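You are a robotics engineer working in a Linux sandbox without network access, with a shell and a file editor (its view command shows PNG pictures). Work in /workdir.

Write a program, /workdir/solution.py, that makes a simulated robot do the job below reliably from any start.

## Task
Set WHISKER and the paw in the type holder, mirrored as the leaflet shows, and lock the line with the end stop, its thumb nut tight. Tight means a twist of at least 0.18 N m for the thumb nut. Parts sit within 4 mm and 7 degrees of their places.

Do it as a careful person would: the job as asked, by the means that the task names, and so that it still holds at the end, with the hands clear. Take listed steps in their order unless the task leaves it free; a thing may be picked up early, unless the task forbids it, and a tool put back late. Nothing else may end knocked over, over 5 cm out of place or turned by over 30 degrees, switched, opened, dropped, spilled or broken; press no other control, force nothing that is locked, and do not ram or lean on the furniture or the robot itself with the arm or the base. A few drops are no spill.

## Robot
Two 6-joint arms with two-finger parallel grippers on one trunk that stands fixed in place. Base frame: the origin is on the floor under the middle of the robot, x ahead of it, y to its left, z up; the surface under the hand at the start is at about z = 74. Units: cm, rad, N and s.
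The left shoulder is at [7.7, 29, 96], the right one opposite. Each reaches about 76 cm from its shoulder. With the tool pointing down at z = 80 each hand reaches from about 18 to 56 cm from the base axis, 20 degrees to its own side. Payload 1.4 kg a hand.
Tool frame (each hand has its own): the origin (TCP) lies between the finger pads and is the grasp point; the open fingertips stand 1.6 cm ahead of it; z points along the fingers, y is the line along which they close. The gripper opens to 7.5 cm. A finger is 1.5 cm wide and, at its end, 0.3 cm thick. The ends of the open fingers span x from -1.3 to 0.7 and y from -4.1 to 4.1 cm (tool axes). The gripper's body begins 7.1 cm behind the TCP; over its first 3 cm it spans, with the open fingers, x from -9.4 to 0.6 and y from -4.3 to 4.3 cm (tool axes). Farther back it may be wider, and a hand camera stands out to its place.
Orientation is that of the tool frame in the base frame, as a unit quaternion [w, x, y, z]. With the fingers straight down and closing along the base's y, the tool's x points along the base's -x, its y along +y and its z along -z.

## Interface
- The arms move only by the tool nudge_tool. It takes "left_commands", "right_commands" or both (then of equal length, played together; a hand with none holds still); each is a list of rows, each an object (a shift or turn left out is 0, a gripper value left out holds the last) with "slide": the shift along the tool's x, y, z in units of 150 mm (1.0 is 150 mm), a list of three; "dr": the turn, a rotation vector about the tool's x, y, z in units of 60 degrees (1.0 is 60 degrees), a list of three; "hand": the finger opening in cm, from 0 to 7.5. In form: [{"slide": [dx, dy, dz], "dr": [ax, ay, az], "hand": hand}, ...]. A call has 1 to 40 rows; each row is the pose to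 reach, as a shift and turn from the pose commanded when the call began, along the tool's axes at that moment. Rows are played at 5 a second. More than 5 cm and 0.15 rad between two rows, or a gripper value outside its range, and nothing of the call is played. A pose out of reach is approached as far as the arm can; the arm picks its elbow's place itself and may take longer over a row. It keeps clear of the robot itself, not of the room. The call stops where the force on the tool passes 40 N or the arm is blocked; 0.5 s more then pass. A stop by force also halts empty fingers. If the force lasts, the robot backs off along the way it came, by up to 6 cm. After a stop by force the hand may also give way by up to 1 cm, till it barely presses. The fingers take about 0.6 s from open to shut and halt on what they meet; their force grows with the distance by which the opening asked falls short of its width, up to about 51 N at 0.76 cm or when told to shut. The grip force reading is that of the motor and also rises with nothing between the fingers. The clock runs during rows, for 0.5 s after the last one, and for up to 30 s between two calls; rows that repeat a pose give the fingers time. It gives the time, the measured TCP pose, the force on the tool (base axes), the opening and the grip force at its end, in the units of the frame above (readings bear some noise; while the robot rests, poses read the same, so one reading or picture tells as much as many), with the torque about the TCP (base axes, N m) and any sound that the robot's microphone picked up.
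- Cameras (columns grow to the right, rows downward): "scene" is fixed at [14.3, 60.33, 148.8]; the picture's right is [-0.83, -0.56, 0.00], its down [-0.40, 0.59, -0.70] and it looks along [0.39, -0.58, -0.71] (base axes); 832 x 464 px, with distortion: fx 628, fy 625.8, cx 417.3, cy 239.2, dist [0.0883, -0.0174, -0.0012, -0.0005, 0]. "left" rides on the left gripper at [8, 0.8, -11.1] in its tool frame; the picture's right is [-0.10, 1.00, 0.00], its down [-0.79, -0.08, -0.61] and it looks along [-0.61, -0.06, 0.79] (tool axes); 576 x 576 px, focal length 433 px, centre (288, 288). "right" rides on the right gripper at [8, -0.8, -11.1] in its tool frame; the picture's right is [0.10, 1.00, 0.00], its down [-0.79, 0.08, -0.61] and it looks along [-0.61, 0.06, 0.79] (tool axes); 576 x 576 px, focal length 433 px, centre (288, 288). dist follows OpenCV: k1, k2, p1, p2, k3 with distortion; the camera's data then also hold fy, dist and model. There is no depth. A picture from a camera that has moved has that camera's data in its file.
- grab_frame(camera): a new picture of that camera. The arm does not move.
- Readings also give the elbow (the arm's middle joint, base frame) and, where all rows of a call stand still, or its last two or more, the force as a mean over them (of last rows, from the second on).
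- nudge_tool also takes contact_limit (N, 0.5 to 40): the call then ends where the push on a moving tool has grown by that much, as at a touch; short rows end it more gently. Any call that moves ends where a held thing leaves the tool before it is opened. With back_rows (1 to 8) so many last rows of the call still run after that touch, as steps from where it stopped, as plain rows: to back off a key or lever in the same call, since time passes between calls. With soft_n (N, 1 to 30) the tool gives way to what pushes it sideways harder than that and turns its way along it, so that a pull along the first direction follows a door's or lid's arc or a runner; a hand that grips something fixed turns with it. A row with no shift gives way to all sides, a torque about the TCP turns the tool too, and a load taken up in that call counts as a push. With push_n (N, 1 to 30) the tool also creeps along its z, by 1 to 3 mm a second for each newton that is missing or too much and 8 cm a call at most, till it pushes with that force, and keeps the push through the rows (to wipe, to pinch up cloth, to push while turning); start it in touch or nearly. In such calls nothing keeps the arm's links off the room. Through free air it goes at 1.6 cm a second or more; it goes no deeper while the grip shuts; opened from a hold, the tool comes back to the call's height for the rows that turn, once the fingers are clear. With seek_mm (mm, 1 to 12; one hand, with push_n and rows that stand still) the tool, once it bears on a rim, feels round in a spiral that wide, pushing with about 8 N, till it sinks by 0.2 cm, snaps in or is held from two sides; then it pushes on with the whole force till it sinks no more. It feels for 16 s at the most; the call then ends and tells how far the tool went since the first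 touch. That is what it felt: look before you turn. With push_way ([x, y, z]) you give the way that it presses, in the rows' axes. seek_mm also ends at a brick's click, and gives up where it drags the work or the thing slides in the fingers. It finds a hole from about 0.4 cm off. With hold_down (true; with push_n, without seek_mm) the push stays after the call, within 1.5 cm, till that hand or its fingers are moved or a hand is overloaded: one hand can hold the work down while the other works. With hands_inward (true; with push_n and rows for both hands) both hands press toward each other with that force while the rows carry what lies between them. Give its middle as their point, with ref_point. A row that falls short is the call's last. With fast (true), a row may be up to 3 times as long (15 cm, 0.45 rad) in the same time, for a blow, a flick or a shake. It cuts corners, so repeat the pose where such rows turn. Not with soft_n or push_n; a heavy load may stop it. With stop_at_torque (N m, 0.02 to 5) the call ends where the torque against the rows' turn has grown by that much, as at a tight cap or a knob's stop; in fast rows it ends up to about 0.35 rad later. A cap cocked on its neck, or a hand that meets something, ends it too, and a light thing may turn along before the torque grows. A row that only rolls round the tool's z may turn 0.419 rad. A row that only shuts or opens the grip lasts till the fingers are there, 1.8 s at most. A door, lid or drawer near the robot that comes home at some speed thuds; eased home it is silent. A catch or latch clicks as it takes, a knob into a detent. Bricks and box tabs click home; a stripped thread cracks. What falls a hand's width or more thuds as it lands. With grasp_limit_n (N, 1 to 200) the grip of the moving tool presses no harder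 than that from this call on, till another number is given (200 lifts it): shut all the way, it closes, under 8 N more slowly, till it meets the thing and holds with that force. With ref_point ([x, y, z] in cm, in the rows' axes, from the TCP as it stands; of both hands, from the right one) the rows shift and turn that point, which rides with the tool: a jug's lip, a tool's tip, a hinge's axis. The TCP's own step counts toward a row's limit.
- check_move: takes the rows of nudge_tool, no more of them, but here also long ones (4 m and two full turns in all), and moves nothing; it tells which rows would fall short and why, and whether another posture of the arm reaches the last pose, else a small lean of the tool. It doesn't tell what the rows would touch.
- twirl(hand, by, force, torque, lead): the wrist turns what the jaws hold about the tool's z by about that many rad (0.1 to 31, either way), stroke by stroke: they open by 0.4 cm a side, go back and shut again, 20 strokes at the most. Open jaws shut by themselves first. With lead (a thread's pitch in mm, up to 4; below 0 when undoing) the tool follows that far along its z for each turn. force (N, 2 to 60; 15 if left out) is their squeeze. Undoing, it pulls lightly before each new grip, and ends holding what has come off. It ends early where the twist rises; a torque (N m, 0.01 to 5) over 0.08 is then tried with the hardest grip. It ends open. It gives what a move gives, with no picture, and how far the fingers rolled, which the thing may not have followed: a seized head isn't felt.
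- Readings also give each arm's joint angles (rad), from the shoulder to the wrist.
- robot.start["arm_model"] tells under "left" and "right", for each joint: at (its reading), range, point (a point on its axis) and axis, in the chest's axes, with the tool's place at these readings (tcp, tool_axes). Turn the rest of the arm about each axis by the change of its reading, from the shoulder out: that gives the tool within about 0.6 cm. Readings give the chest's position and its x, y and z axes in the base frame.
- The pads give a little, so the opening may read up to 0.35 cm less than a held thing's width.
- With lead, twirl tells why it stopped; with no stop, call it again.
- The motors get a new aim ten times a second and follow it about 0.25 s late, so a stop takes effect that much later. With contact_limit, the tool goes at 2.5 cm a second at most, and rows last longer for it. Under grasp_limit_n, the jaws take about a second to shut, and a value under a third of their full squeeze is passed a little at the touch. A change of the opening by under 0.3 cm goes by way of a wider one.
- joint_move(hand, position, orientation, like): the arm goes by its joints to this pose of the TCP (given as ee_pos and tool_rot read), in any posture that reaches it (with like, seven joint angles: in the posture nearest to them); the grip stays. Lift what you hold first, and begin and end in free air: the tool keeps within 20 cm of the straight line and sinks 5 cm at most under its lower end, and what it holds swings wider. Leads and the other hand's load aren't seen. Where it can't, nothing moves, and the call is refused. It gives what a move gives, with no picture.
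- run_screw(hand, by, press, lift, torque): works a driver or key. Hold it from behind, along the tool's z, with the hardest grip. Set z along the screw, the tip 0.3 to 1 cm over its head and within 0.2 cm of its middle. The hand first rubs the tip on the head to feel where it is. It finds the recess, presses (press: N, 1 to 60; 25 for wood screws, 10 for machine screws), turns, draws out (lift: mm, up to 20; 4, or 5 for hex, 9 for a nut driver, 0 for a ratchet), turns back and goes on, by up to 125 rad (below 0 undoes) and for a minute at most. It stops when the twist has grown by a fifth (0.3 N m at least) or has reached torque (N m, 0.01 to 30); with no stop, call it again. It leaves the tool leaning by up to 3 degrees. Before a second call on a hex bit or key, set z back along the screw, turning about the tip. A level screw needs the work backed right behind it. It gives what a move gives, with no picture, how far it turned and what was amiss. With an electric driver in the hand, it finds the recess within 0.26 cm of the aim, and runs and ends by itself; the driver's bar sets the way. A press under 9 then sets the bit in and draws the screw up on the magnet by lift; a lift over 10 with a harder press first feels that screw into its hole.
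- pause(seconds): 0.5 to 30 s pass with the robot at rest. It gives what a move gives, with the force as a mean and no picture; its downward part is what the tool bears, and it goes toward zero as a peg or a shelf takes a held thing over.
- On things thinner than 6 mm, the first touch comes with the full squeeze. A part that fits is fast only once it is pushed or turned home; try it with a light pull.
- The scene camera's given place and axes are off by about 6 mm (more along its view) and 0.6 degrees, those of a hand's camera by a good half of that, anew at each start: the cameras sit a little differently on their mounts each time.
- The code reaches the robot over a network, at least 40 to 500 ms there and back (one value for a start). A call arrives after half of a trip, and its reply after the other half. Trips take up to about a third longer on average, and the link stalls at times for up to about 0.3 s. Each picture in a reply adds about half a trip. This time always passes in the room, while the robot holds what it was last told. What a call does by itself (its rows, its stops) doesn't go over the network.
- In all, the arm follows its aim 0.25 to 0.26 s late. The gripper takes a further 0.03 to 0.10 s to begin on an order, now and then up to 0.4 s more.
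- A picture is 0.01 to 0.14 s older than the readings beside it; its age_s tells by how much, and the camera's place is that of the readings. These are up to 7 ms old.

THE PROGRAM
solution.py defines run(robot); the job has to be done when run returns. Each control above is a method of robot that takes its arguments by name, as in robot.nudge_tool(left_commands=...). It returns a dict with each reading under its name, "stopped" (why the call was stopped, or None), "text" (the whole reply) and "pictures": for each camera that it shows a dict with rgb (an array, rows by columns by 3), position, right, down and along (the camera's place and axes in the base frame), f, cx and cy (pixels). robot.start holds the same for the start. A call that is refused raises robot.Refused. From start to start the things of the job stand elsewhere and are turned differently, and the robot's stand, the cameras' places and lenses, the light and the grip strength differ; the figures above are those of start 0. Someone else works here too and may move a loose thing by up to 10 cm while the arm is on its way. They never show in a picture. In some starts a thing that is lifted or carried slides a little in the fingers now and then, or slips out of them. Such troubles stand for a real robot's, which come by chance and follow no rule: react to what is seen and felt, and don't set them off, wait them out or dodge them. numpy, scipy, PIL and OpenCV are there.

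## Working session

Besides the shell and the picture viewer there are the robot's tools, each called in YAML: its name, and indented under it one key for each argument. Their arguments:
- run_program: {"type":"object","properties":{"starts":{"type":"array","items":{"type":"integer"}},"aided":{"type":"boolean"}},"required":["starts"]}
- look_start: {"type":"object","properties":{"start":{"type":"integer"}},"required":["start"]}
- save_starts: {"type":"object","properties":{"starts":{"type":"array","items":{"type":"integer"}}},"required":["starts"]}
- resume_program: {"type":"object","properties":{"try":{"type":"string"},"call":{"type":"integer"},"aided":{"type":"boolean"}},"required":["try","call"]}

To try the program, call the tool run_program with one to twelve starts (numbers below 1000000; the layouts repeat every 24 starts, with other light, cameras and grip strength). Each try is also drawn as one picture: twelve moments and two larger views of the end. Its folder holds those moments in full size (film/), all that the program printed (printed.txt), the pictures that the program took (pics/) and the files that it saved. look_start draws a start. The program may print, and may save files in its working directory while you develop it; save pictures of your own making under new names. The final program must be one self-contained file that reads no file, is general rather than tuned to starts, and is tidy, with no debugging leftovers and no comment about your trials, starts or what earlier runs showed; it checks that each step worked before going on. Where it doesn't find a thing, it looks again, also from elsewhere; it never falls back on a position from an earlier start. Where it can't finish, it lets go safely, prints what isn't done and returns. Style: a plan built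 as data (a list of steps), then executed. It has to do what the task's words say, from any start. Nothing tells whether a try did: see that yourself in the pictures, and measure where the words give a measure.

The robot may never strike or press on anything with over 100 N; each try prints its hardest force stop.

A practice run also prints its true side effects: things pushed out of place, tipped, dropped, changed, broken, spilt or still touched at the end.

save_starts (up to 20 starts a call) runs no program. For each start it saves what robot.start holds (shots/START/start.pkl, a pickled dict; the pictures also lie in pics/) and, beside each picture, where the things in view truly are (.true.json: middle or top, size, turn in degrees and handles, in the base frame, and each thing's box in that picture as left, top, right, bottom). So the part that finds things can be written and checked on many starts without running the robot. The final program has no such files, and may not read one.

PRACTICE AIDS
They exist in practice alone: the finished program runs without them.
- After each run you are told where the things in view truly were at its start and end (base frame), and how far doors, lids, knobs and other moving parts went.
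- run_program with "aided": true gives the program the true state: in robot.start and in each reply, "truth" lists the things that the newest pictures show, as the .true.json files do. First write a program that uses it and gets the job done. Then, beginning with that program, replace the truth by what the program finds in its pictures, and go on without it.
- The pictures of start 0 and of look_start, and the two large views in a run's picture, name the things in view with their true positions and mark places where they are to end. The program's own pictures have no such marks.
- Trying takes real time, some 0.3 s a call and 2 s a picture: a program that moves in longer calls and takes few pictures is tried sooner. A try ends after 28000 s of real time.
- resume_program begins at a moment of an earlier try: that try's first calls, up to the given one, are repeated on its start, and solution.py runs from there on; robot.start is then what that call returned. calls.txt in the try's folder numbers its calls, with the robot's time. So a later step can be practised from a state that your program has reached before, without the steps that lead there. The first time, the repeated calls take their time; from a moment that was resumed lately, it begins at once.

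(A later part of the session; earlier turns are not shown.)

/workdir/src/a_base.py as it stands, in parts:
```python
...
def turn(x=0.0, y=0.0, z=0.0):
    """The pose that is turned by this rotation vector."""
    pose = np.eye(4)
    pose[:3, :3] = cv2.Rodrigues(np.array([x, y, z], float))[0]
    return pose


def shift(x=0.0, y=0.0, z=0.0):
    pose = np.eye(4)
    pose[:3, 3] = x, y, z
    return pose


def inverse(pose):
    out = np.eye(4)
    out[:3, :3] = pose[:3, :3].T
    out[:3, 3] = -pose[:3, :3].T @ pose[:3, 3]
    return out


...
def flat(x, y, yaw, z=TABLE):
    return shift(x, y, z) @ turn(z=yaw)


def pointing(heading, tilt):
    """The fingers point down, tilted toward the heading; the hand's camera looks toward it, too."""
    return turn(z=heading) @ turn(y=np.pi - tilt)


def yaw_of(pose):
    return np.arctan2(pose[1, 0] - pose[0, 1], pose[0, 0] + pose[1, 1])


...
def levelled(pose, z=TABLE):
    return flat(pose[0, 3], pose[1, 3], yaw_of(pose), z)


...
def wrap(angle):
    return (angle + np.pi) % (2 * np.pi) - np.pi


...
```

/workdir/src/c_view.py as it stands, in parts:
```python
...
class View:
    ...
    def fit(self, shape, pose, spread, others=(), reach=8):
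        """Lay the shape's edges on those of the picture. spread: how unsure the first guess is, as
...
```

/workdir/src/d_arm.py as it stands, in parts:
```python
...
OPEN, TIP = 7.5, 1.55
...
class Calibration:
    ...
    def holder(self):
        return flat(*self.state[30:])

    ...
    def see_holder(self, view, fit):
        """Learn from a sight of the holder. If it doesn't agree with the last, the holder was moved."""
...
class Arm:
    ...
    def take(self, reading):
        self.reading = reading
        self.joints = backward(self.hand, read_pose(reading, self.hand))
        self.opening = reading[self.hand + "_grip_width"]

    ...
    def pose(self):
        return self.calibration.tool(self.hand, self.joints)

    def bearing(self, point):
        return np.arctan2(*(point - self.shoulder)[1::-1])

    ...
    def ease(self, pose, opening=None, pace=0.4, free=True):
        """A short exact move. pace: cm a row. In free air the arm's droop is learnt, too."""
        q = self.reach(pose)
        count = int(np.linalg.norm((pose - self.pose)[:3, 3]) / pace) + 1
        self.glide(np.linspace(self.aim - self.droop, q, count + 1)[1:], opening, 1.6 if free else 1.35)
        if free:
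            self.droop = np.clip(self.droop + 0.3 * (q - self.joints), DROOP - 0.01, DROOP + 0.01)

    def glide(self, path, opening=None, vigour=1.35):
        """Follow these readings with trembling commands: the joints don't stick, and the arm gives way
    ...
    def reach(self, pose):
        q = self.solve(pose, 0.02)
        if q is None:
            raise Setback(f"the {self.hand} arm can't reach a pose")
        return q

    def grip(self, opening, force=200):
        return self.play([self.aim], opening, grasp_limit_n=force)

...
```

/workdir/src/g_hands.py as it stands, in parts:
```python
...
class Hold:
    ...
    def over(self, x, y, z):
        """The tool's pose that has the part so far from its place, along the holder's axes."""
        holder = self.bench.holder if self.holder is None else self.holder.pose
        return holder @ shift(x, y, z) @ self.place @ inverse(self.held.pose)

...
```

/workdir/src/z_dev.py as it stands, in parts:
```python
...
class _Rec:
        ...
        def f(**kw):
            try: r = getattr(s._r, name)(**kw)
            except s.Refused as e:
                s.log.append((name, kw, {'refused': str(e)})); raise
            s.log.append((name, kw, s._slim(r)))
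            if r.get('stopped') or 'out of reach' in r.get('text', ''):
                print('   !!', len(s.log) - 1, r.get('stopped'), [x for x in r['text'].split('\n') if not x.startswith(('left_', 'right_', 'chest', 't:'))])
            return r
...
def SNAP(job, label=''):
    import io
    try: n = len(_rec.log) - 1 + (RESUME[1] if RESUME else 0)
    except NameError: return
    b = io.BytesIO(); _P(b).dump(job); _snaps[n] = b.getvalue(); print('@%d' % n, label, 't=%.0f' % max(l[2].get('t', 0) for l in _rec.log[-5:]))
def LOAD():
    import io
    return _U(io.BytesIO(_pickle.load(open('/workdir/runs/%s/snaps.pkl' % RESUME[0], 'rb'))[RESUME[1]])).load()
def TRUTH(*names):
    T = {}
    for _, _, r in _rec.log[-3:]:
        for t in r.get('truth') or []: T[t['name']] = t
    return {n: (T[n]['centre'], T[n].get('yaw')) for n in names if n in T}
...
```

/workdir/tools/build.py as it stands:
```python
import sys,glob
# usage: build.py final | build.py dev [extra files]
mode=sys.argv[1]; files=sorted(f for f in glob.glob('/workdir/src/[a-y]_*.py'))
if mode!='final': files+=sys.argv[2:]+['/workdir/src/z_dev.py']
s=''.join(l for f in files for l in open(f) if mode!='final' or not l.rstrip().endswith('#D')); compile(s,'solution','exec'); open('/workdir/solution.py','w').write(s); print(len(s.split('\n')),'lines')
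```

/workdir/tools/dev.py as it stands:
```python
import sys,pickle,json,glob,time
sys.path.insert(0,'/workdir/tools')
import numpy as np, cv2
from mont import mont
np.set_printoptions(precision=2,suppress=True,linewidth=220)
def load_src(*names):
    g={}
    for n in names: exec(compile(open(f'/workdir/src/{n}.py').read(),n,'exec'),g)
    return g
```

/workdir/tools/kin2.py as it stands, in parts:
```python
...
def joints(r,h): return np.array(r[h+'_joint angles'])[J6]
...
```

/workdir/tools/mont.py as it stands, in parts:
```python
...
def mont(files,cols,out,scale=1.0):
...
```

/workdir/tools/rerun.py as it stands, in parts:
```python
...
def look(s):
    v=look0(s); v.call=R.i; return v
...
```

resume_program:
  try: "019_start21"
  call: 88
  aided: true

```text
start 21: the program ran to its end; ended at 232 s after 37 calls; force stops 0; side effects: type nut is still touched; picture: runs/020_start21/film.png
truly, at the start (base frame, cm): type holder middle [38.4, 5.7, 76.0], turned 86.0 degrees; brass w type middle [34.5, 26.0, 75.1], turned -138.0 degrees; brass h type middle [28.1, 30.1, 75.1], turned 163.0 degrees; brass i type middle [47.0, -0.1, 75.1], turned -28.0 degrees; brass s type middle [48.4, 10.2, 75.1], turned 89.0 degrees; brass k type middle [28.3, 1.3, 75.1], turned 82.0 degrees; brass e type middle [51.3, -4.1, 75.1], turned -80.0 degrees; brass r type middle [42.5, 20.0, 75.1], turned -58.0 degrees; brass paw type middle [28.8, 17.8, 75.1], turned 66.0 degrees; end stop middle [53.6, 16.9, 74.7], turned 2.0 degrees; thumb nut middle [42.0, -15.8, 74.8], turned 135.0 degrees; black leather ring middle [39.8, 34.0, 74.6], turned -90.0 degrees; steel pommel middle [47.3, 33.5, 74.6], turned -90.0 degrees; red leather ring middle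 [39.8, 40.5, 74.6], turned -90.0 degrees; collar middle [30.3, -27.8, 74.8], turned 110.0 degrees; brown leather ring middle [47.3, 40.5, 74.6], turned -90.0 degrees
truly, at the end (base frame, cm): type holder middle [38.4, 5.7, 76.0], turned 86.0 degrees; brass w type middle [34.5, 26.0, 75.1], turned -138.0 degrees; brass h type middle [28.1, 30.1, 75.1], turned 163.0 degrees; brass i type middle [47.0, -0.1, 75.1], turned -28.0 degrees; brass s type middle [48.4, 10.2, 75.1], turned 89.0 degrees; brass k type middle [28.3, 1.3, 75.1], turned 82.0 degrees; brass e type middle [51.3, -4.1, 75.1], turned -80.0 degrees; brass r type middle [42.5, 20.0, 75.1], turned -58.0 degrees; brass paw type middle [28.8, 17.8, 75.1], turned 66.0 degrees; end stop middle [38.0, -1.2, 75.9], turned 86.0 degrees; thumb nut middle [38.0, -1.8, 78.8], turned -169.0 degrees; black leather ring middle [32.3, 40.5, 74.6], turned -90.0 degrees; purse middle [38.1, -27.8, 74.9], turned -86.0 degrees; beige leather ring middle [33.8, 47.0, 74.6], turned -90.0 degrees; key case middle [45.4, -27.8, 74.9], turned -95.0 degrees; collar middle [30.3, -27.8, 74.8], turned 110.0 degrees
truly, parts that move: order box wall top turns from 90 (shut) to 0 (open) degrees: -0 at the start, -0 to -0 on the way, -0 at the end; order box front wall turns from 90 (shut) to 0 (open) degrees: -0 at the start, -0 to -0 on the way, -0 at the end; order box inner wall turns from 90 (shut) to 0 (open) degrees: -0 at the start, -0 to -0 on the way, -0 at the end
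route thumb nut 0.1 n 0 ('right', 'tilt 0', 'q 0', True)
  near thumb nut 0.88 1.00 [ 0.19 -0.05  0.4 ] -0.0 z 74.40
  near thumb nut 0.00 1.00 [-0.19  0.47 -0.01] 0.0 z 74.39
SETBACK the thumb nut isn't where it was
route thumb nut 0.1 n 0 ('right', 'tilt 0', 'q 0', True)
  near thumb nut 0.87 1.00 [-0.11 -0.06  0.38] 0.0 z 74.38
  near thumb nut 0.88 1.00 [ 0.13 -0.    0.01] -0.0 z 74.40
  down [0.08 0.01 0.02]
   hold 0.91 0.64 [ 0.01  0.02 -0.13] 0.7
   hold 0.91 0.64 [-0.01  0.01  0.  ] 0.1 | holder 0.73 [0. 0. 0.] sd 0.03 | at [ 0.4  -0.35  3.73] [-1.7 -1.6 -2. ] | err [ 0.09 -0.04  0.23]
   hold 0.85 0.64 [-0.02  0.    0.02] 0.3 | holder 0.60 [ 0.02 -0.05  0.11] sd 0.03 | at [-0.08 -0.02  2.61] [0.4 0.3 0.3] | err [0.03 0.02 0.21]
   hold 0.86 0.64 [-0.  0.  0.] 0.1 | holder 0.70 [ 0.07 -0.03 -0.02] sd 0.02 | at [-0.3   0.26  3.02] [0.2 0.3 0. ] | err [0.02 0.01 0.22]
   hold 0.88 0.64 [-0.01  0.    0.01] 0.1 | holder 0.69 [-0.02 -0.04 -0.02] sd 0.02 | at [-0.11  0.18  3.04] [ 0.1  0.1 -0. ] | err [0.01 0.02 0.24]
   hold 0.88 0.64 [-0.02  0.    0.02] 0.2 | holder 0.68 [-0.02 -0.02  0.05] sd 0.02 | at [ 0.09 -0.09  2.3 ] [-0.2 -0.3 -0.3] | err [0.09 0.04 0.2 ]
   hold 0.90 0.64 [-0.04  0.    0.04] 0.3 | holder 0.68 [ 0.02 -0.01  0.03] sd 0.02 | at [-0.11  0.15  1.82] [ 0.2  0.1 -0.1] | err [ 0.01 -0.01  0.12]
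   hold 0.93 0.64 [-0.  0.  0.] 0.1 | holder 0.64 [-0.   -0.04  0.01] sd 0.02 | at [ 0.25 -0.15  2.21] [-0.1 -0.1  0.1] | err [0.04 0.07 0.21]
   hold 0.91 0.63 [-0.01 -0.    0.02] 0.2 | holder 0.67 [0.   0.12 0.01] sd 0.02 | at [0.07 0.02 1.93] [0.  0.2 0.3] | err [-0.02  0.04  0.23]
@119 over t=221
   hold 0.90 0.63 [-0.01 -0.    0.02] 0.1 | holder 0.67 [-0.01 -0.07 -0.  ] sd 0.02 | at [ 0.22 -0.03  1.58] [-0.3 -0.4 -0. ] | err [0.02 0.08 0.18]
1.4 {'thumb nut': ([38.0, -1.7, 78.8], -169.0), 'type holder': ([38.4, 5.7, 76.0], 86.0)}
@121 z1.4 t=224
   hold 0.93 0.63 [-0.01  0.    0.01] 0.1 | holder 0.67 [-0.04 -0.06 -0.02] sd 0.03 | at [ 0.16 -0.08  1.54] [-0.5 -0.6  0.1] | err [0.06 0.04 0.14]
1.0 {'thumb nut': ([38.0, -1.8, 78.8], -168.0), 'type holder': ([38.4, 5.7, 76.0], 86.0)}
@123 z1.0 t=228
   hold 0.92 0.64 [-0.01  0.    0.01] 0.2 | holder 0.67 [ 0.06  0.01 -0.03] sd 0.03 | at [ 0.17 -0.12  1.55] [-0.3 -0.4 -0.1] | err [0.07 0.   0.15]
0.6 {'thumb nut': ([38.0, -1.8, 78.8], -169.0), 'type holder': ([38.4, 5.7, 76.0], 86.0)}
@125 z0.6 t=231
```

```bash
cd /workdir && ls runs/020_start21 runs/020_start21/pics | head -60; cat tools/replay.py; cat tools/mont.py
```

```text
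runs/020_start21:
calls.txt
film
film.png
log.pkl
pics
printed.txt
snaps.pkl
solution.py

runs/020_start21/pics:
110_left.json
110_left.png
114_right.json
114_right.png
116_right.json
116_right.png
120_right.json
120_right.png
122_right.json
122_right.png
128_right.json
128_right.png
130_right.json
130_right.png
132_right.json
132_right.png
134_right.json
134_right.png
137_right.json
137_right.png
139_right.json
139_right.png
141_right.json
141_right.png
143_right.json
143_right.png
145_right.json
145_right.png
148_right.json
148_right.png
150_right.json
150_right.png
152_right.json
152_right.png
from dev import *
import os
class Diverged(BaseException): pass
class Replay:
    class Refused(Exception): pass
    def __init__(s,run):
        s.dir=run if os.path.isdir(run) else sorted(glob.glob(f'/workdir/runs/*{run}'))[-1]
        s.log=pickle.load(open(s.dir+'/log.pkl','rb')); s.i=0
        F=sorted((f for f in glob.glob(s.dir+'/pics/*.png') if not os.path.basename(f).startswith('000')),key=lambda f:int(os.path.basename(f).split('_')[0]))
        s.files=dict(zip([i for i,l in enumerate(s.log) if l[0]=='grab_frame'],F)); s.start=s.reply(0)
    def reply(s,i):
        r=dict(s.log[i][2])
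        if r.get('pictures'):
            r['pictures']={c:dict(p,rgb=cv2.imread(s.files[i] if i else f'{s.dir}/pics/000_{c}.png')[:,:,::-1].copy()) for c,p in r['pictures'].items()}
        return r
    def truth(s,i=None):
        T={}
        for _,_,r in s.log[:(s.i if i is None else i)+1]:
            for t in r.get('truth') or []: T[short(t['name'])]=t
        return T
    def __getattr__(s,name):
        def f(**kw):
            s.i+=1
            if s.i>=len(s.log) or s.log[s.i][0]!=name: raise Diverged(f'call {s.i} {name}')
            r=s.reply(s.i)
            if 'refused' in r: raise s.Refused(r['refused'])
            return r
        return f
def short(n):
    if n.startswith('brass') and n.endswith(' type'): n=n.split()[1]; return n if n=='paw' else n.upper()
    return n
def load_all(extra=()):
    g={'__name__':'sol'}
    import types; m=types.ModuleType('sol'); sys.modules['sol']=m; g=m.__dict__
    for f in sorted(glob.glob('/workdir/src/[a-y]_*.py'))+list(extra): exec(compile(open(f).read(),f,'exec'),g)
    return g
def draw(v,items,k=1):
    im=np.clip(v.rgb[:,:,::-1]*(0.7+0.3*v.free[:,:,None]),0,255).astype(np.uint8); im=cv2.resize(im,None,fx=k,fy=k,interpolation=cv2.INTER_CUBIC)
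    for shape,pose,*col in items:
        C=np.linalg.inv(pose)@v.pose; i=shape.seen_from(C[:3,3]); P=shape.points[i]@pose[:3,:3].T+pose[:3,3]
        for u,w in (v.pixels(P)+0.5)*k-0.5:
            if 0<=u<im.shape[1]-1 and 0<=w<im.shape[0]-1: im[int(round(w)):int(round(w))+2,int(round(u)):int(round(u))+2]=col[0] if col else (0,255,0)
    return im
import sys,cv2,numpy as np
def mont(files,cols,out,scale=1.0):
    ims=[]
    for f in files:
        im=cv2.imread(f) if isinstance(f,str) else f
        if scale!=1: im=cv2.resize(im,None,fx=scale,fy=scale,interpolation=cv2.INTER_AREA if scale<1 else cv2.INTER_CUBIC)
        if isinstance(f,str): cv2.putText(im,f.split('/')[-1][:-4],(3,14),0,0.45,(0,255,0),1)
        ims.append(im)
    h=max(i.shape[0] for i in ims); w=max(i.shape[1] for i in ims)
    ims=[cv2.copyMakeBorder(i,0,h-i.shape[0],0,w-i.shape[1],0) for i in ims]
    while len(ims)%cols: ims.append(np.zeros_like(ims[0]))
    cv2.imwrite(out,np.vstack([np.hstack(ims[i:i+cols]) for i in range(0,len(ims),cols)]))
if __name__=='__main__':
    mont(sys.argv[4:],int(sys.argv[2]),sys.argv[1],float(sys.argv[3]))
```

View /workdir/runs/020_start21/film.png

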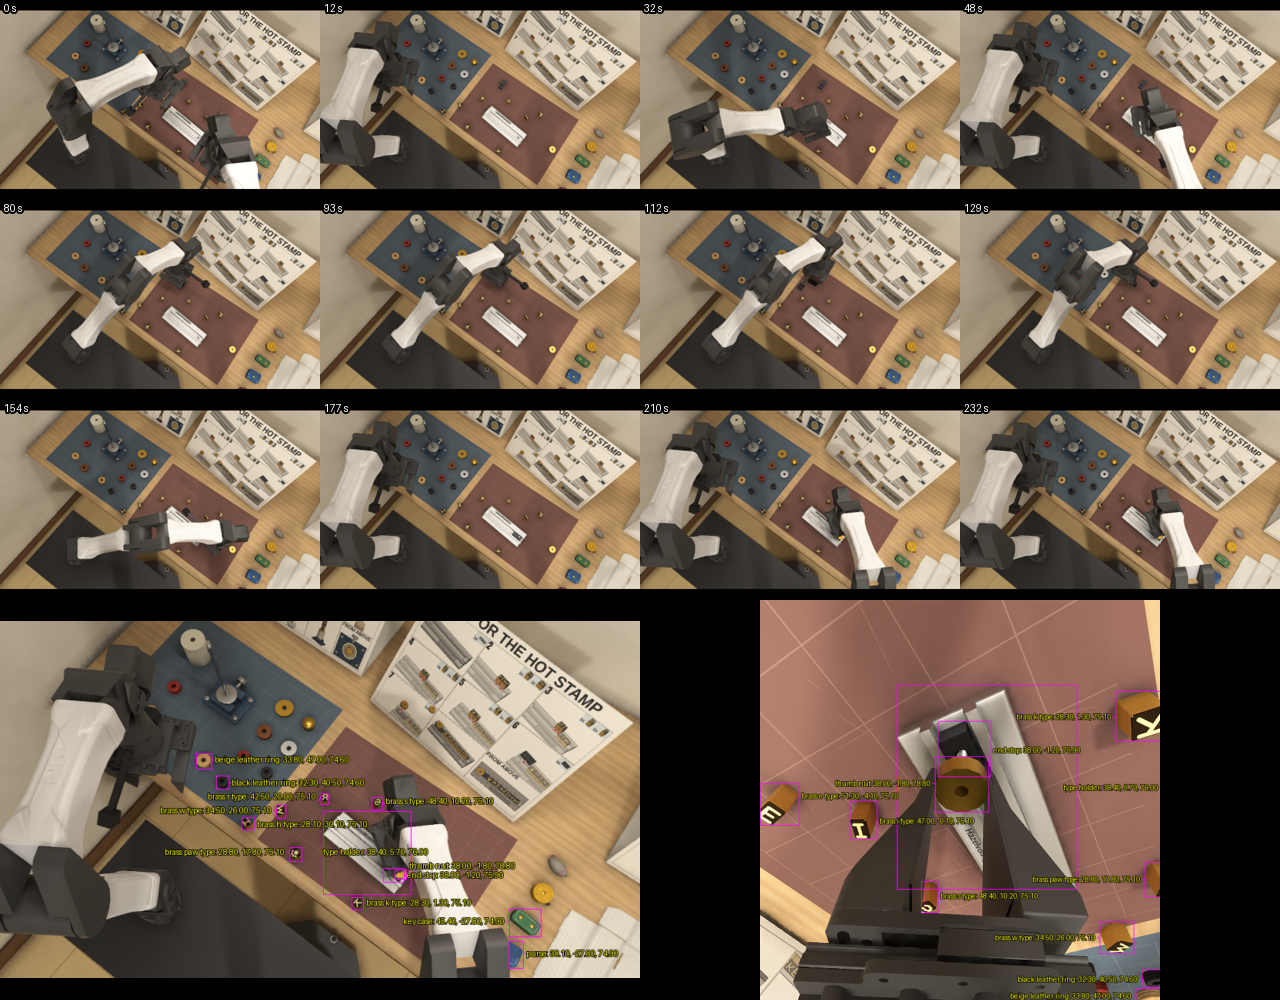

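```bash
cd /workdir && python3 - <<'E'
import sys; sys.path.insert(0,'tools')
from mont import mont
import cv2
ims=[cv2.resize(cv2.imread(f'runs/020_start21/pics/{n}_right.png')[140:340,200:400],None,fx=3,fy=3,interpolation=cv2.INTER_CUBIC) for n in (116,122,128,134,145,152)]
mont(ims,3,'view/a.png')
E
```

```text
(no output)
```

View /workdir/view/a.png

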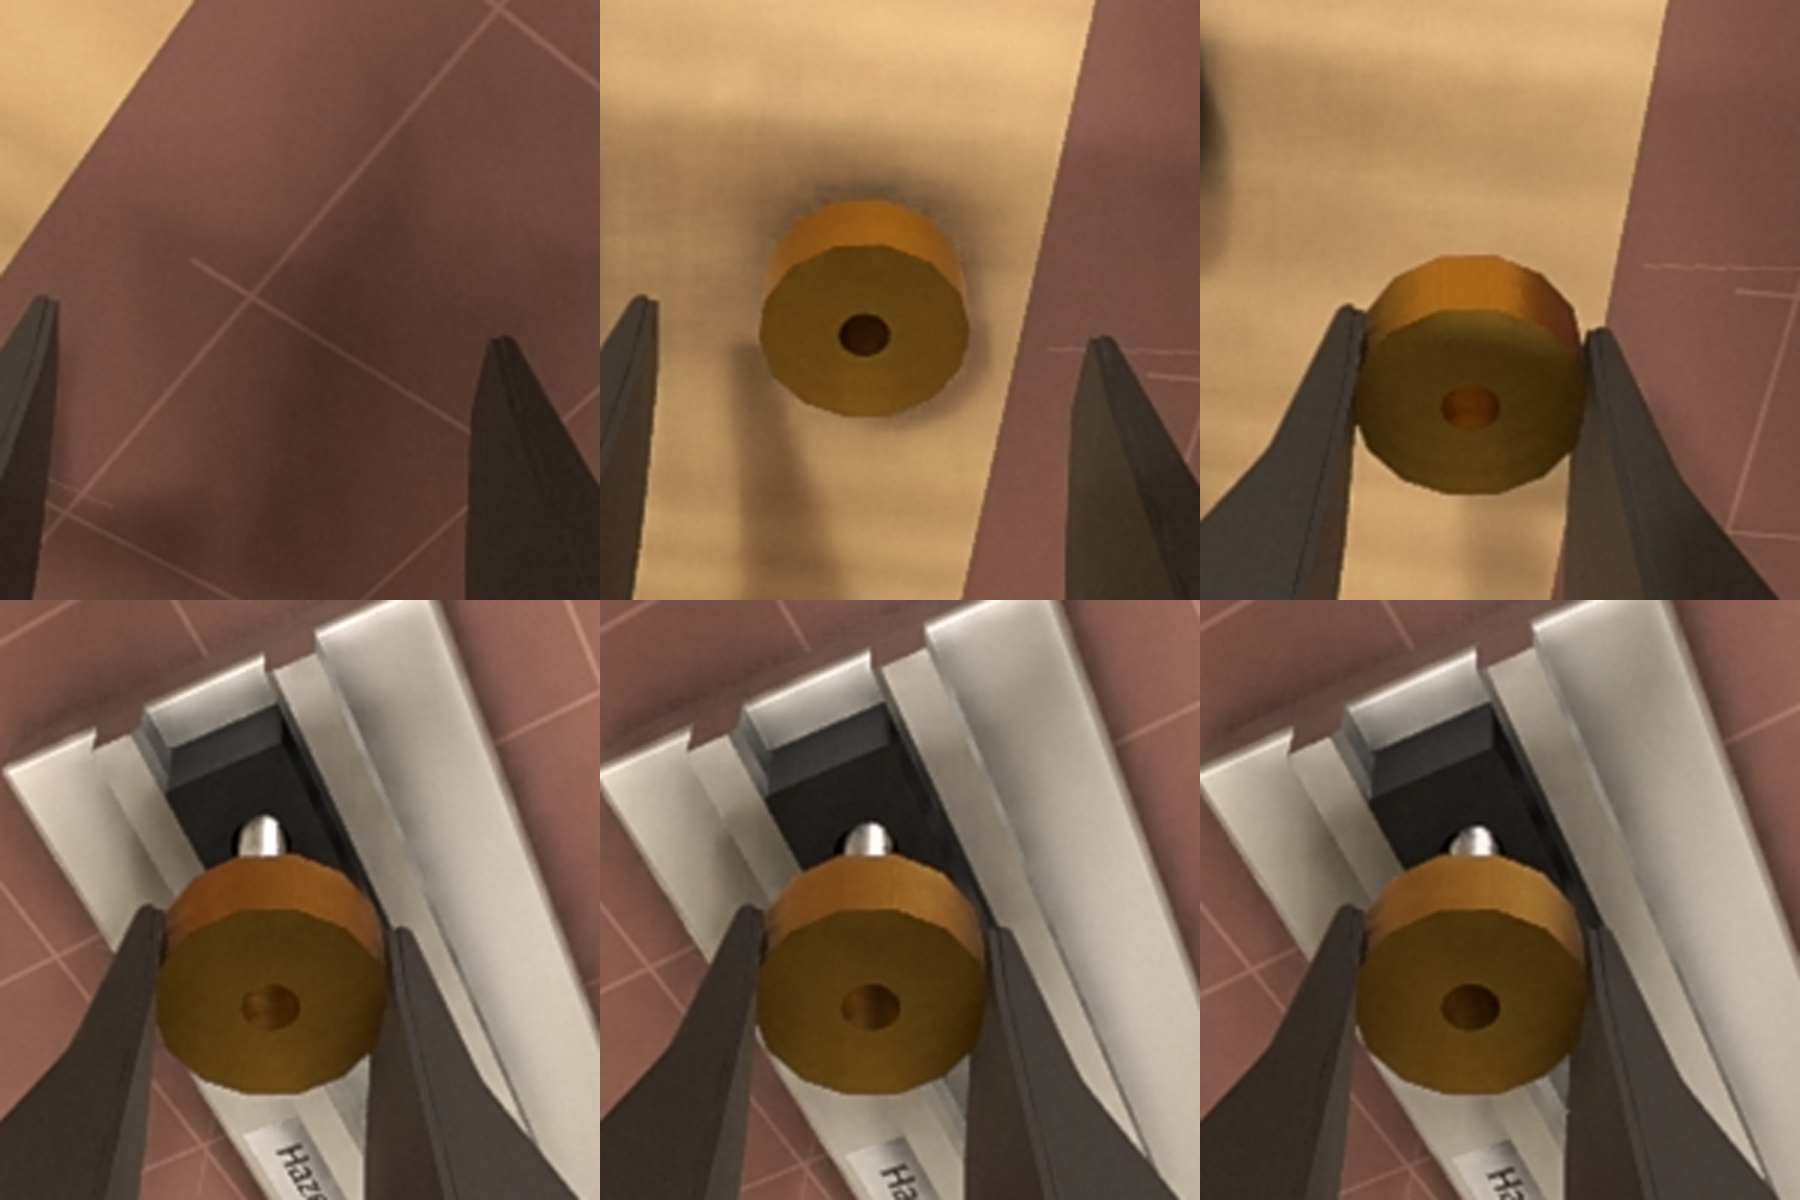

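```bash
cd /workdir && python3 - <<'E'
base=open('/workdir/exp/third.py').read().split('def run')[0]
open('/workdir/exp/job0.py','w').write(base)
open('/workdir/exp/nut2.py','w').write('''
RESUME=('020_start21',125)
def brief(r): print('   >',r.get('stopped'),[x for x in r['text'].split('\\n') if not x.startswith(('left_','right_ee','right_tool','right_joint','right_elbow','chest'))])
def run(robot):
    job=LOAD(); bench=job.bench; hold=job.hold; arm=hold.arm
    print(arm.joints)
    for k in range(3):
        start=hold.over(0,0,0.9)
        c=hold.holder.pose@hold.place
        path=[arm.reach(c@turn(z=-a)@inverse(c)@start) for a in np.arange(0,0.61,0.06)]
        arm.glide(path); hold.place=hold.place@turn(z=-0.6); hold.see_holder(0.08); print(TRUTH('thumb nut','type holder')); brief(arm.reading)
    SNAP(job,'turned')
    arm.ease(arm.pose,free=False); arm.grip(3.4); arm.look(); print(TRUTH('thumb nut','type holder')); brief(arm.reading)
    SNAP(job,'open')
''')
E
python3 tools/build.py dev exp/job0.py exp/nut2.py; tail -3 runs/020_start21/calls.txt
```

```text
1427 lines
123 227.6 s grab_frame
124 231.3 s nudge_tool
125 231.4 s grab_frame
```

resume_program:
  try: "020_start21"
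  call: 125
  aided: true

```text
start 21: the program ran to its end; ended at 249 s after 9 calls; force stops 0; side effects: none; picture: runs/021_start21/film.png
truly, at the start (base frame, cm): type holder middle [38.4, 5.7, 76.0], turned 86.0 degrees; brass w type middle [34.5, 26.0, 75.1], turned -138.0 degrees; brass h type middle [28.1, 30.1, 75.1], turned 163.0 degrees; brass i type middle [47.0, -0.1, 75.1], turned -28.0 degrees; brass s type middle [48.4, 10.2, 75.1], turned 89.0 degrees; brass k type middle [28.3, 1.3, 75.1], turned 82.0 degrees; brass e type middle [51.3, -4.1, 75.1], turned -80.0 degrees; brass r type middle [42.5, 20.0, 75.1], turned -58.0 degrees; brass paw type middle [28.8, 17.8, 75.1], turned 66.0 degrees; end stop middle [53.6, 16.9, 74.7], turned 2.0 degrees; thumb nut middle [42.0, -15.8, 74.8], turned 135.0 degrees; black leather ring middle [39.8, 34.0, 74.6], turned -90.0 degrees; steel pommel middle [47.3, 33.5, 74.6], turned -90.0 degrees; red leather ring middle [39.8, 40.5, 74.6], turned -90.0 degrees; collar middle [30.3, -27.8, 74.8], turned 110.0 degrees; brown leather ring middle [47.3, 40.5, 74.6], turned -90.0 degrees
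truly, at the end (base frame, cm): type holder middle [38.4, 5.7, 76.0], turned 86.0 degrees; brass w type middle [34.5, 26.0, 75.1], turned -138.0 degrees; brass h type middle [28.1, 30.1, 75.1], turned 163.0 degrees; brass i type middle [47.0, -0.1, 75.1], turned -28.0 degrees; brass s type middle [48.4, 10.2, 75.1], turned 89.0 degrees; brass k type middle [28.3, 1.3, 75.1], turned 82.0 degrees; brass e type middle [51.3, -4.1, 75.1], turned -80.0 degrees; brass r type middle [42.5, 20.0, 75.1], turned -58.0 degrees; brass paw type middle [28.8, 17.8, 75.1], turned 66.0 degrees; end stop middle [38.0, -1.2, 75.9], turned 86.0 degrees; thumb nut middle [38.5, -1.7, 78.6], turned 90.0 degrees; black leather ring middle [32.3, 40.5, 74.6], turned -90.0 degrees; purse middle [38.1, -27.8, 74.9], turned -86.0 degrees; beige leather ring middle [33.8, 47.0, 74.6], turned -90.0 degrees; key case middle [45.4, -27.8, 74.9], turned -95.0 degrees; collar middle [30.3, -27.8, 74.8], turned 110.0 degrees
truly, parts that move: order box right front ear turns from 90 (shut) to 0 (open) degrees: -0 at the start, -0 to -0 on the way, -0 at the end; order box right side turns from 90 (shut) to 0 (open) degrees: 0 at the start, 0 to 0 on the way, 0 at the end; order box inner wall turns from 90 (shut) to 0 (open) degrees: -0 at the start, -0 to -0 on the way, -0 at the end
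[ 0.74  0.9   1.24  0.98  1.54 -0.24]
   hold 0.90 0.63 [-0.03 -0.01  0.03] 0.4 | holder 0.76 [ 0.11 -0.14 -0.17] sd 0.02 | at [0.07 0.02 1.71] [-0.1  0.1  0.2] | err [-0.03  0.05  0.31]
{'thumb nut': ([37.9, -1.8, 78.8], 157.0), 'type holder': ([38.4, 5.7, 76.0], 86.0)}
   > None ['t: 235.9', 'right_wrist_force: [-1.1, -1.2, 0.6]', 'right_wrist_torque: [-0.02, -0.03, 0.05]', 'right_grip_width: 2.59', 'right_gripper_force: 16.5', "right joints allow a turn about the tool's z of: [1.745, -2.443]"]
   hold 0.92 0.63 [-0.02 -0.01  0.03] 0.2 | holder 0.80 [-0.06 -0.08 -0.2 ] sd 0.02 | at [ 0.16 -0.13  1.81] [-0.1 -0.3  0.5] | err [0.05 0.1  0.41]
{'thumb nut': ([38.1, -1.8, 78.8], 123.0), 'type holder': ([38.4, 5.7, 76.0], 86.0)}
   > None ['t: 240.6', 'right_wrist_force: [-3.1, -2.4, 0.6]', 'right_wrist_torque: [-0.01, 0.01, 0.03]', 'right_grip_width: 2.59', 'right_gripper_force: 16.3', "right joints allow a turn about the tool's z of: [1.047, -2.967]"]
   hold 0.94 0.63 [ 0.01 -0.   -0.01] 0.2 | holder 0.76 [-0.09 -0.1  -0.02] sd 0.02 | at [ 0.22 -0.26  1.79] [-0.6 -0.7  0.2] | err [-0.    0.16  0.39]
{'thumb nut': ([38.3, -1.7, 78.8], 88.0), 'type holder': ([38.4, 5.7, 76.0], 86.0)}
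   > None ['t: 245.2', 'right_wrist_force: [-3.8, -1.6, 0.9]', 'right_wrist_torque: [0.03, -0.03, -0.02]', 'right_grip_width: 2.59', 'right_gripper_force: 16.5', "right joints allow a turn about the tool's z of: [0.524, -3.665]"]
@131 turned t=245
{'thumb nut': ([38.5, -1.7, 78.6], 90.0), 'type holder': ([38.4, 5.7, 76.0], 86.0)}
   > None ['t: 248.8', 'right_wrist_force: [-3.9, -2.3, -1.9]', 'right_mean force: [-2.64, -1.96, -0.71]', 'right_wrist_torque: [0.01, 0.0, 0.01]', 'right_grip_width: 3.37', 'right_gripper_force: 0.3', "right joints allow a turn about the tool's z of: [0.524, -3.665]"]
@134 open t=249
```

```bash
cd /workdir && cat > exp/nut2.py <<'E'

RESUME=('020_start21',125)
def brief(r): print('   >',r.get('stopped'),[x for x in r['text'].split('\n') if not x.startswith(('left_','right_tool','right_joint','right_elbow','chest','right joints'))])
def run(robot):
    job=LOAD(); bench=job.bench; hold=job.hold; arm=hold.arm
    arm.ease(hold.over(0,0,1.3),free=False); hold.see_holder(0.08); print(TRUTH('thumb nut','type holder'));  brief(arm.reading)
    r=robot.nudge_tool(right_commands=[{}]*5,push_n=8,seek_mm=4); arm.take(r); arm.aim=arm.joints; brief(r)
    hold.see_holder(0.2); print(TRUTH('thumb nut','type holder'))
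    SNAP(job,'sought')
E
python3 tools/build.py dev exp/job0.py exp/nut2.py
```

```text
1422 lines
```

resume_program:
  try: "020_start21"
  call: 125
  aided: true

```text
start 21: the program ran to its end; ended at 253 s after 4 calls; force stops 0; side effects: type nut is still touched; picture: runs/022_start21/film.png
truly, at the start (base frame, cm): type holder middle [38.4, 5.7, 76.0], turned 86.0 degrees; brass w type middle [34.5, 26.0, 75.1], turned -138.0 degrees; brass h type middle [28.1, 30.1, 75.1], turned 163.0 degrees; brass i type middle [47.0, -0.1, 75.1], turned -28.0 degrees; brass s type middle [48.4, 10.2, 75.1], turned 89.0 degrees; brass k type middle [28.3, 1.3, 75.1], turned 82.0 degrees; brass e type middle [51.3, -4.1, 75.1], turned -80.0 degrees; brass r type middle [42.5, 20.0, 75.1], turned -58.0 degrees; brass paw type middle [28.8, 17.8, 75.1], turned 66.0 degrees; end stop middle [53.6, 16.9, 74.7], turned 2.0 degrees; thumb nut middle [42.0, -15.8, 74.8], turned 135.0 degrees; black leather ring middle [39.8, 34.0, 74.6], turned -90.0 degrees; steel pommel middle [47.3, 33.5, 74.6], turned -90.0 degrees; red leather ring middle [39.8, 40.5, 74.6], turned -90.0 degrees; collar middle [30.3, -27.8, 74.8], turned 110.0 degrees; brown leather ring middle [47.3, 40.5, 74.6], turned -90.0 degrees
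truly, at the end (base frame, cm): type holder middle [38.4, 5.7, 76.0], turned 86.0 degrees; brass w type middle [34.5, 26.0, 75.1], turned -138.0 degrees; brass h type middle [28.1, 30.1, 75.1], turned 163.0 degrees; brass i type middle [47.0, -0.1, 75.1], turned -28.0 degrees; brass s type middle [48.4, 10.2, 75.1], turned 89.0 degrees; brass k type middle [28.3, 1.3, 75.1], turned 82.0 degrees; brass e type middle [51.3, -4.1, 75.1], turned -80.0 degrees; brass r type middle [42.5, 20.0, 75.1], turned -58.0 degrees; brass paw type middle [28.8, 17.8, 75.1], turned 66.0 degrees; end stop middle [38.0, -1.2, 75.9], turned 86.0 degrees; thumb nut middle [38.0, -1.8, 78.8], turned -170.0 degrees; black leather ring middle [32.3, 40.5, 74.6], turned -90.0 degrees; purse middle [38.1, -27.8, 74.9], turned -86.0 degrees; beige leather ring middle [33.8, 47.0, 74.6], turned -90.0 degrees; key case middle [45.4, -27.8, 74.9], turned -95.0 degrees; red leather ring middle [39.8, 40.5, 74.6], turned -90.0 degrees
   hold 0.93 0.63 [-0.02  0.    0.02] 0.2 | holder 0.64 [-0.01  0.04  0.03] sd 0.03 | at [ 0.01 -0.1   1.59] [-0.3 -0.3 -0.1] | err [0.01 0.04 0.19]
{'thumb nut': ([38.0, -1.9, 78.8], -169.0), 'type holder': ([38.4, 5.7, 76.0], 86.0)}
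   > None ['t: 233.9', 'right_ee_pos: [37.81, -1.61, 80.28]', 'right_wrist_force: [-1.0, -0.8, 0.0]', 'right_wrist_torque: [0.02, 0.01, -0.01]', 'right_grip_width: 2.59', 'right_gripper_force: 16.6']
   > None ['t: 252.5', 'right_ee_pos: [37.69, -1.41, 80.06]', 'right_wrist_force: [-2.5, -2.2, 9.0]', 'right_mean force: [-0.48, -0.01, 9.08]', 'right_wrist_torque: [-0.01, 0.05, 0.04]', 'right_grip_width: 2.59', 'right_gripper_force: 16.4', 'the right tool went since the first touch: [-0.01, 0.01, -0.08]']
   hold 0.85 0.65 [-0.02  0.01 -0.04] 4.7 | holder 0.66 [ 0.11  0.2  -0.19] sd 0.03 | at [ 0.23 -0.24  1.45] [-2.  -2.1 -0.4] | err [ 0.13 -0.12  0.05]
{'thumb nut': ([38.0, -1.8, 78.8], -170.0), 'type holder': ([38.4, 5.7, 76.0], 86.0)}
@129 sought t=252
```

```bash
cd /workdir && cat > exp/nut2.py <<'E'

RESUME=('020_start21',125)
def brief(r): print('   >',r.get('stopped'),[x for x in r['text'].split('\n') if not x.startswith(('left_','right_tool','right_joint','right_elbow','chest','right joints'))])
def run(robot):
    job=LOAD(); bench=job.bench; hold=job.hold; arm=hold.arm
    base=hold.over(0,0,0.6)
    for r in (0.3,0.5,0.7,0.9):
        for half in range(4):
            path=[arm.reach(shift(r*np.cos(a),r*np.sin(a))@base) for a in np.linspace(0,np.pi/2,6)[1:]+half*np.pi/2]
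            arm.glide(path); arm.look(); print(r,half,(arm.pose-base)[:3,3],TRUTH('thumb nut','type holder'),arm.reading['right_wrist_force'],arm.reading.get('sound'))
        SNAP(job,'r')
E
python3 tools/build.py dev exp/job0.py exp/nut2.py
```

```text
1424 lines
```

resume_program:
  try: "020_start21"
  call: 125
  aided: true

```text
start 21: the program ran to its end; ended at 286 s after 32 calls; force stops 0; side effects: type nut is still touched; picture: runs/023_start21/film.png
truly, at the start (base frame, cm): type holder middle [38.4, 5.7, 76.0], turned 86.0 degrees; brass w type middle [34.5, 26.0, 75.1], turned -138.0 degrees; brass h type middle [28.1, 30.1, 75.1], turned 163.0 degrees; brass i type middle [47.0, -0.1, 75.1], turned -28.0 degrees; brass s type middle [48.4, 10.2, 75.1], turned 89.0 degrees; brass k type middle [28.3, 1.3, 75.1], turned 82.0 degrees; brass e type middle [51.3, -4.1, 75.1], turned -80.0 degrees; brass r type middle [42.5, 20.0, 75.1], turned -58.0 degrees; brass paw type middle [28.8, 17.8, 75.1], turned 66.0 degrees; end stop middle [53.6, 16.9, 74.7], turned 2.0 degrees; thumb nut middle [42.0, -15.8, 74.8], turned 135.0 degrees; black leather ring middle [39.8, 34.0, 74.6], turned -90.0 degrees; steel pommel middle [47.3, 33.5, 74.6], turned -90.0 degrees; red leather ring middle [39.8, 40.5, 74.6], turned -90.0 degrees; collar middle [30.3, -27.8, 74.8], turned 110.0 degrees; brown leather ring middle [47.3, 40.5, 74.6], turned -90.0 degrees
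truly, at the end (base frame, cm): type holder middle [38.5, 5.6, 76.0], turned 86.0 degrees; brass w type middle [34.5, 26.0, 75.1], turned -138.0 degrees; brass h type middle [28.1, 30.1, 75.1], turned 163.0 degrees; brass i type middle [47.0, -0.1, 75.1], turned -28.0 degrees; brass s type middle [48.4, 10.2, 75.1], turned 89.0 degrees; brass k type middle [28.3, 1.3, 75.1], turned 82.0 degrees; brass e type middle [51.3, -4.1, 75.1], turned -80.0 degrees; brass r type middle [42.5, 20.0, 75.1], turned -58.0 degrees; brass paw type middle [28.8, 17.8, 75.1], turned 66.0 degrees; end stop middle [38.1, -1.2, 75.9], turned 86.0 degrees; thumb nut middle [38.1, -2.0, 78.0], turned -169.0 degrees; black leather ring middle [32.3, 40.5, 74.6], turned -90.0 degrees; purse middle [38.1, -27.8, 74.9], turned -86.0 degrees; key case middle [45.4, -27.8, 74.9], turned -95.0 degrees; beige leather ring middle [33.8, 47.0, 74.6], turned -90.0 degrees; red leather ring middle [39.8, 40.5, 74.6], turned -90.0 degrees
0.3 0 [0.01 0.24 0.97] {'thumb nut': ([38.0, -1.8, 78.8], -169.0), 'type holder': ([38.4, 5.7, 76.0], 86.0)} [-1.4, -1.7, 2.3] None
0.3 1 [0.08 0.17 0.98] {'thumb nut': ([38.0, -1.8, 78.8], -169.0), 'type holder': ([38.4, 5.7, 76.0], 86.0)} [0.0, -0.1, 2.9] None
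0.3 2 [0.13 0.06 0.95] {'thumb nut': ([38.1, -1.8, 78.8], -169.0), 'type holder': ([38.4, 5.7, 76.0], 86.0)} [0.2, -0.3, 2.9] None
0.3 3 [0.22 0.14 0.97] {'thumb nut': ([38.1, -1.8, 78.8], -169.0), 'type holder': ([38.4, 5.7, 76.0], 86.0)} [3.3, 4.0, 4.0] None
@133 r t=245
0.5 0 [0.09 0.3  0.94] {'thumb nut': ([38.1, -1.7, 78.8], -169.0), 'type holder': ([38.4, 5.7, 76.0], 86.0)} [-3.0, -3.1, 1.5] None
0.5 1 [-0.06  0.28  0.99] {'thumb nut': ([38.1, -1.7, 78.8], -169.0), 'type holder': ([38.4, 5.7, 76.0], 86.0)} [-1.2, -1.8, 2.4] None
0.5 2 [0.25 0.05 0.97] {'thumb nut': ([38.1, -1.8, 78.8], -169.0), 'type holder': ([38.4, 5.7, 76.0], 86.0)} [2.4, 3.8, 2.8] None
0.5 3 [0.39 0.07 0.97] {'thumb nut': ([38.2, -1.8, 78.8], -169.0), 'type holder': ([38.4, 5.7, 76.0], 86.0)} [-1.2, -0.9, 2.6] None
@141 r t=258
0.7 0 [0.2  0.43 0.96] {'thumb nut': ([38.3, -1.7, 78.8], -169.0), 'type holder': ([38.4, 5.7, 76.0], 86.0)} [-3.3, -3.7, 1.8] None
0.7 1 [0.   0.27 0.96] {'thumb nut': ([38.1, -1.7, 78.8], -169.0), 'type holder': ([38.4, 5.7, 76.0], 86.0)} [-4.3, -4.9, 0.6] None
0.7 2 [ 0.29 -0.04  0.99] {'thumb nut': ([38.2, -1.9, 78.8], -169.0), 'type holder': ([38.4, 5.7, 76.0], 86.0)} [-0.8, 0.3, 2.8] None
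0.7 3 [0.48 0.14 0.96] {'thumb nut': ([38.4, -1.8, 78.8], -169.0), 'type holder': ([38.4, 5.7, 76.0], 86.0)} [-3.4, -3.2, 1.9] None
@149 r t=272
0.9 0 [0.29 0.46 0.96] {'thumb nut': ([38.4, -1.7, 78.8], -169.0), 'type holder': ([38.4, 5.7, 76.0], 86.0)} [-0.3, -2.5, 2.8] None
0.9 1 [-0.38  0.04  0.25] {'thumb nut': ([37.8, -2.0, 78.0], -169.0), 'type holder': ([38.4, 5.7, 76.0], 85.0)} [-1.3, -1.6, -0.1] None
0.9 2 [-0.1  -0.19  0.2 ] {'thumb nut': ([37.8, -2.0, 78.0], -169.0), 'type holder': ([38.4, 5.7, 76.0], 85.0)} [-1.2, 1.8, -0.7] None
0.9 3 [ 0.27 -0.12  0.24] {'thumb nut': ([38.1, -2.0, 78.0], -169.0), 'type holder': ([38.5, 5.6, 76.0], 86.0)} [-1.5, -0.4, -0.1] None
@157 r t=285
```

```bash
cd /workdir && cat > exp/nut2.py <<'E'

RESUME=('023_start21',157)
def brief(r): print('   >',r.get('stopped'),[x for x in r['text'].split('\n') if not x.startswith(('left_','right_tool','right_joint','right_elbow','chest'))])
def run(robot):
    job=LOAD(); bench=job.bench; hold=job.hold; arm=hold.arm
    hold.see_holder(0.3)
    for z in (0.6,0,-0.6):
        arm.ease(hold.over(0,0,z),pace=0.2,free=False); hold.see_holder(0.1); print(z,TRUTH('thumb nut','type holder'))
    arm.ease(arm.pose,free=False)
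    SNAP(job,'down'); print(arm.joints)
    for by in (3.0,6.3):
        r=robot.twirl(hand='right',by=by,lead=1.0,torque=0.3); arm.take(r); arm.aim=arm.joints; brief(r); arm.look(); print(TRUTH('thumb nut','type holder'),arm.joints)
        SNAP(job,'tw')
E
python3 tools/build.py dev exp/job0.py exp/nut2.py
```

```text
1426 lines
```

resume_program:
  try: "023_start21"
  call: 157
  aided: true

```text
start 21: the program ran to its end; ended at 402 s after 12 calls; force stops 0; side effects: type holder is still touched; picture: runs/024_start21/film.png
truly, at the start (base frame, cm): type holder middle [38.4, 5.7, 76.0], turned 86.0 degrees; brass w type middle [34.5, 26.0, 75.1], turned -138.0 degrees; brass h type middle [28.1, 30.1, 75.1], turned 163.0 degrees; brass i type middle [47.0, -0.1, 75.1], turned -28.0 degrees; brass s type middle [48.4, 10.2, 75.1], turned 89.0 degrees; brass k type middle [28.3, 1.3, 75.1], turned 82.0 degrees; brass e type middle [51.3, -4.1, 75.1], turned -80.0 degrees; brass r type middle [42.5, 20.0, 75.1], turned -58.0 degrees; brass paw type middle [28.8, 17.8, 75.1], turned 66.0 degrees; end stop middle [53.6, 16.9, 74.7], turned 2.0 degrees; thumb nut middle [42.0, -15.8, 74.8], turned 135.0 degrees; black leather ring middle [39.8, 34.0, 74.6], turned -90.0 degrees; steel pommel middle [47.3, 33.5, 74.6], turned -90.0 degrees; red leather ring middle [39.8, 40.5, 74.6], turned -90.0 degrees; collar middle [30.3, -27.8, 74.8], turned 110.0 degrees; brown leather ring middle [47.3, 40.5, 74.6], turned -90.0 degrees
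truly, at the end (base frame, cm): type holder middle [38.2, 5.0, 76.0], turned 89.0 degrees; brass w type middle [34.5, 26.0, 75.1], turned -138.0 degrees; brass h type middle [28.1, 30.1, 75.1], turned 163.0 degrees; brass i type middle [47.0, -0.1, 75.1], turned -28.0 degrees; brass s type middle [48.4, 10.2, 75.1], turned 89.0 degrees; brass k type middle [28.3, 1.3, 75.1], turned 82.0 degrees; brass e type middle [51.3, -4.1, 75.1], turned -80.0 degrees; brass r type middle [42.5, 20.0, 75.1], turned -58.0 degrees; brass paw type middle [28.8, 17.8, 75.1], turned 66.0 degrees; end stop middle [38.0, -1.9, 75.9], turned 88.0 degrees; thumb nut middle [38.0, -2.6, 78.0], turned 82.0 degrees; black leather ring middle [32.3, 40.5, 74.6], turned -90.0 degrees; beige leather ring middle [33.8, 47.0, 74.6], turned -90.0 degrees; key case middle [45.4, -27.8, 74.9], turned -95.0 degrees; collar middle [30.3, -27.8, 74.8], turned 110.0 degrees; red leather ring middle [39.8, 40.5, 74.6], turned -90.0 degrees
   hold 0.94 0.63 [-0.01 -0.01  0.07] 1.9 | holder 0.60 [-0.02 -0.19  0.06] sd 0.03 | at [-0.12  0.07  0.83] [ 1.3  0.2 -0.5] | err [-0.12  0.21  0.23]
   hold 0.97 0.63 [ 0.   -0.01  0.04] 1.1 | holder 0.62 [0.06 0.2  0.  ] sd 0.03 | at [-0.09  0.07  0.78] [ 0.3 -0.4 -0.3] | err [0.02 0.11 0.18]
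0.6 {'thumb nut': ([38.1, -2.1, 78.0], -169.0), 'type holder': ([38.6, 5.6, 76.0], 86.0)}
   hold 0.94 0.63 [-0.   -0.01  0.05] 1.2 | holder 0.60 [ 0.03 -0.05 -0.  ] sd 0.03 | at [-0.07  0.09  0.78] [ 0.3 -0.2 -0.1] | err [0.03 0.13 0.18]
0 {'thumb nut': ([38.1, -2.1, 78.0], -169.0), 'type holder': ([38.6, 5.6, 76.0], 86.0)}
   hold 0.95 0.63 [ 0.   -0.    0.03] 0.9 | holder 0.61 [-0.05 -0.07 -0.04] sd 0.03 | at [-0.07  0.05  0.78] [-0.  -0.3 -0.1] | err [0.04 0.09 0.18]
-0.6 {'thumb nut': ([38.1, -2.1, 78.0], -169.0), 'type holder': ([38.6, 5.6, 76.0], 86.0)}
@165 down t=298
[ 0.74  0.93  1.22  1.    1.54 -0.25]
   > None ['t: 366.4', 'right_ee_pos: [38.43, -1.46, 76.83]', 'right_wrist_force: [-0.3, -0.2, 2.5]', 'right_mean force: [-0.73, -0.23, 2.51]', 'right_wrist_torque: [-0.01, 0.08, -0.06]', 'right_grip_width: 7.47', 'right_gripper_force: 0.2', 'fingers rolled: 2.094', 'strokes: 5']
{'thumb nut': ([37.6, -2.6, 78.0], 81.0), 'type holder': ([38.0, 5.1, 76.0], 87.0)} [0.61 0.77 1.65 0.74 1.52 2.06]
@167 tw t=366
   !! 11 the grip shut on nothing ['fingers rolled: 0.035', 'strokes: 2', 'stopped: the grip shut on nothing']
   > the grip shut on nothing ['t: 401.3', 'right_ee_pos: [37.93, -0.8, 77.42]', 'right_wrist_force: [1.6, 2.0, 2.2]', 'right_mean force: [0.21, 0.76, 2.13]', 'right_wrist_torque: [-0.03, -0.04, -0.04]', 'right_grip_width: 3.66', 'right_gripper_force: 14.2', 'fingers rolled: 0.035', 'strokes: 2', 'stopped: the grip shut on nothing']
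{'thumb nut': ([38.0, -2.6, 78.0], 82.0), 'type holder': ([38.2, 5.0, 76.0], 89.0)} [0.62 0.78 1.59 0.81 1.49 2.05]
@169 tw t=401
```

```bash
cd /workdir && cat > exp/nut2.py <<'E'

RESUME=('024_start21',165)
def tq(arm): r=arm.reading; return 'F',r[arm.hand+'_wrist_force'],'T',r[arm.hand+'_wrist_torque'],'lag %.3f'%(arm.aim[5]-arm.joints[5]),arm.opening,r[arm.hand+'_gripper_force'],[x for x in r['text'].split('\n') if 'sound' in x or 'heard' in x]
def run(robot):
    job=LOAD(); bench=job.bench; hold=job.hold; arm=hold.arm; part=hold.part
    nut=arm.pose@hold.held.pose; nut=levelled(nut,nut[2,3]); G=shift(z=0.75+TIP)@pointing(0,0)
    def tool(a,up=0): return flat(*nut[:2,3],arm.bearing(nut[:3,3])+a,nut[2,3]+up)@G
    a=wrap(yaw_of(arm.pose@inverse(G))-arm.bearing(nut[:3,3])); total=0
    for k in range(13):
        arm.grip(4.6)
        arm.glide([arm.reach(tool(a,1.0)),arm.reach(tool(a,2.0))]+[arm.reach(tool(b,2.0)) for b in np.linspace(a,1.75,int(abs(a-1.75)/0.25)+2)[1:]],vigour=1.6)
        v=arm.look(); f=v.fit(part.shape,nut,[0.3,0.3,0.25,0.01,0.01,1e-4],reach=14); print(k,'fit %.2f'%f.support,(f.pose-nut)[:3,3],TRUTH('thumb nut','type holder'))
        nut=levelled(f.pose,f.pose[2,3])
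        arm.ease(tool(1.75)); arm.grip(0,8); SNAP(job,'grip')
        arm.glide([arm.reach(tool(b)) for b in np.linspace(1.75,-1.75,24)[1:]]); a=-1.75; print('    ',*tq(arm),(arm.pose-tool(a))[:3,3])
    arm.look(); print(TRUTH('thumb nut','type holder')); job.nut=nut; SNAP(job,'end')
E
python3 tools/build.py dev exp/job0.py exp/nut2.py
```

```text
1429 lines
```

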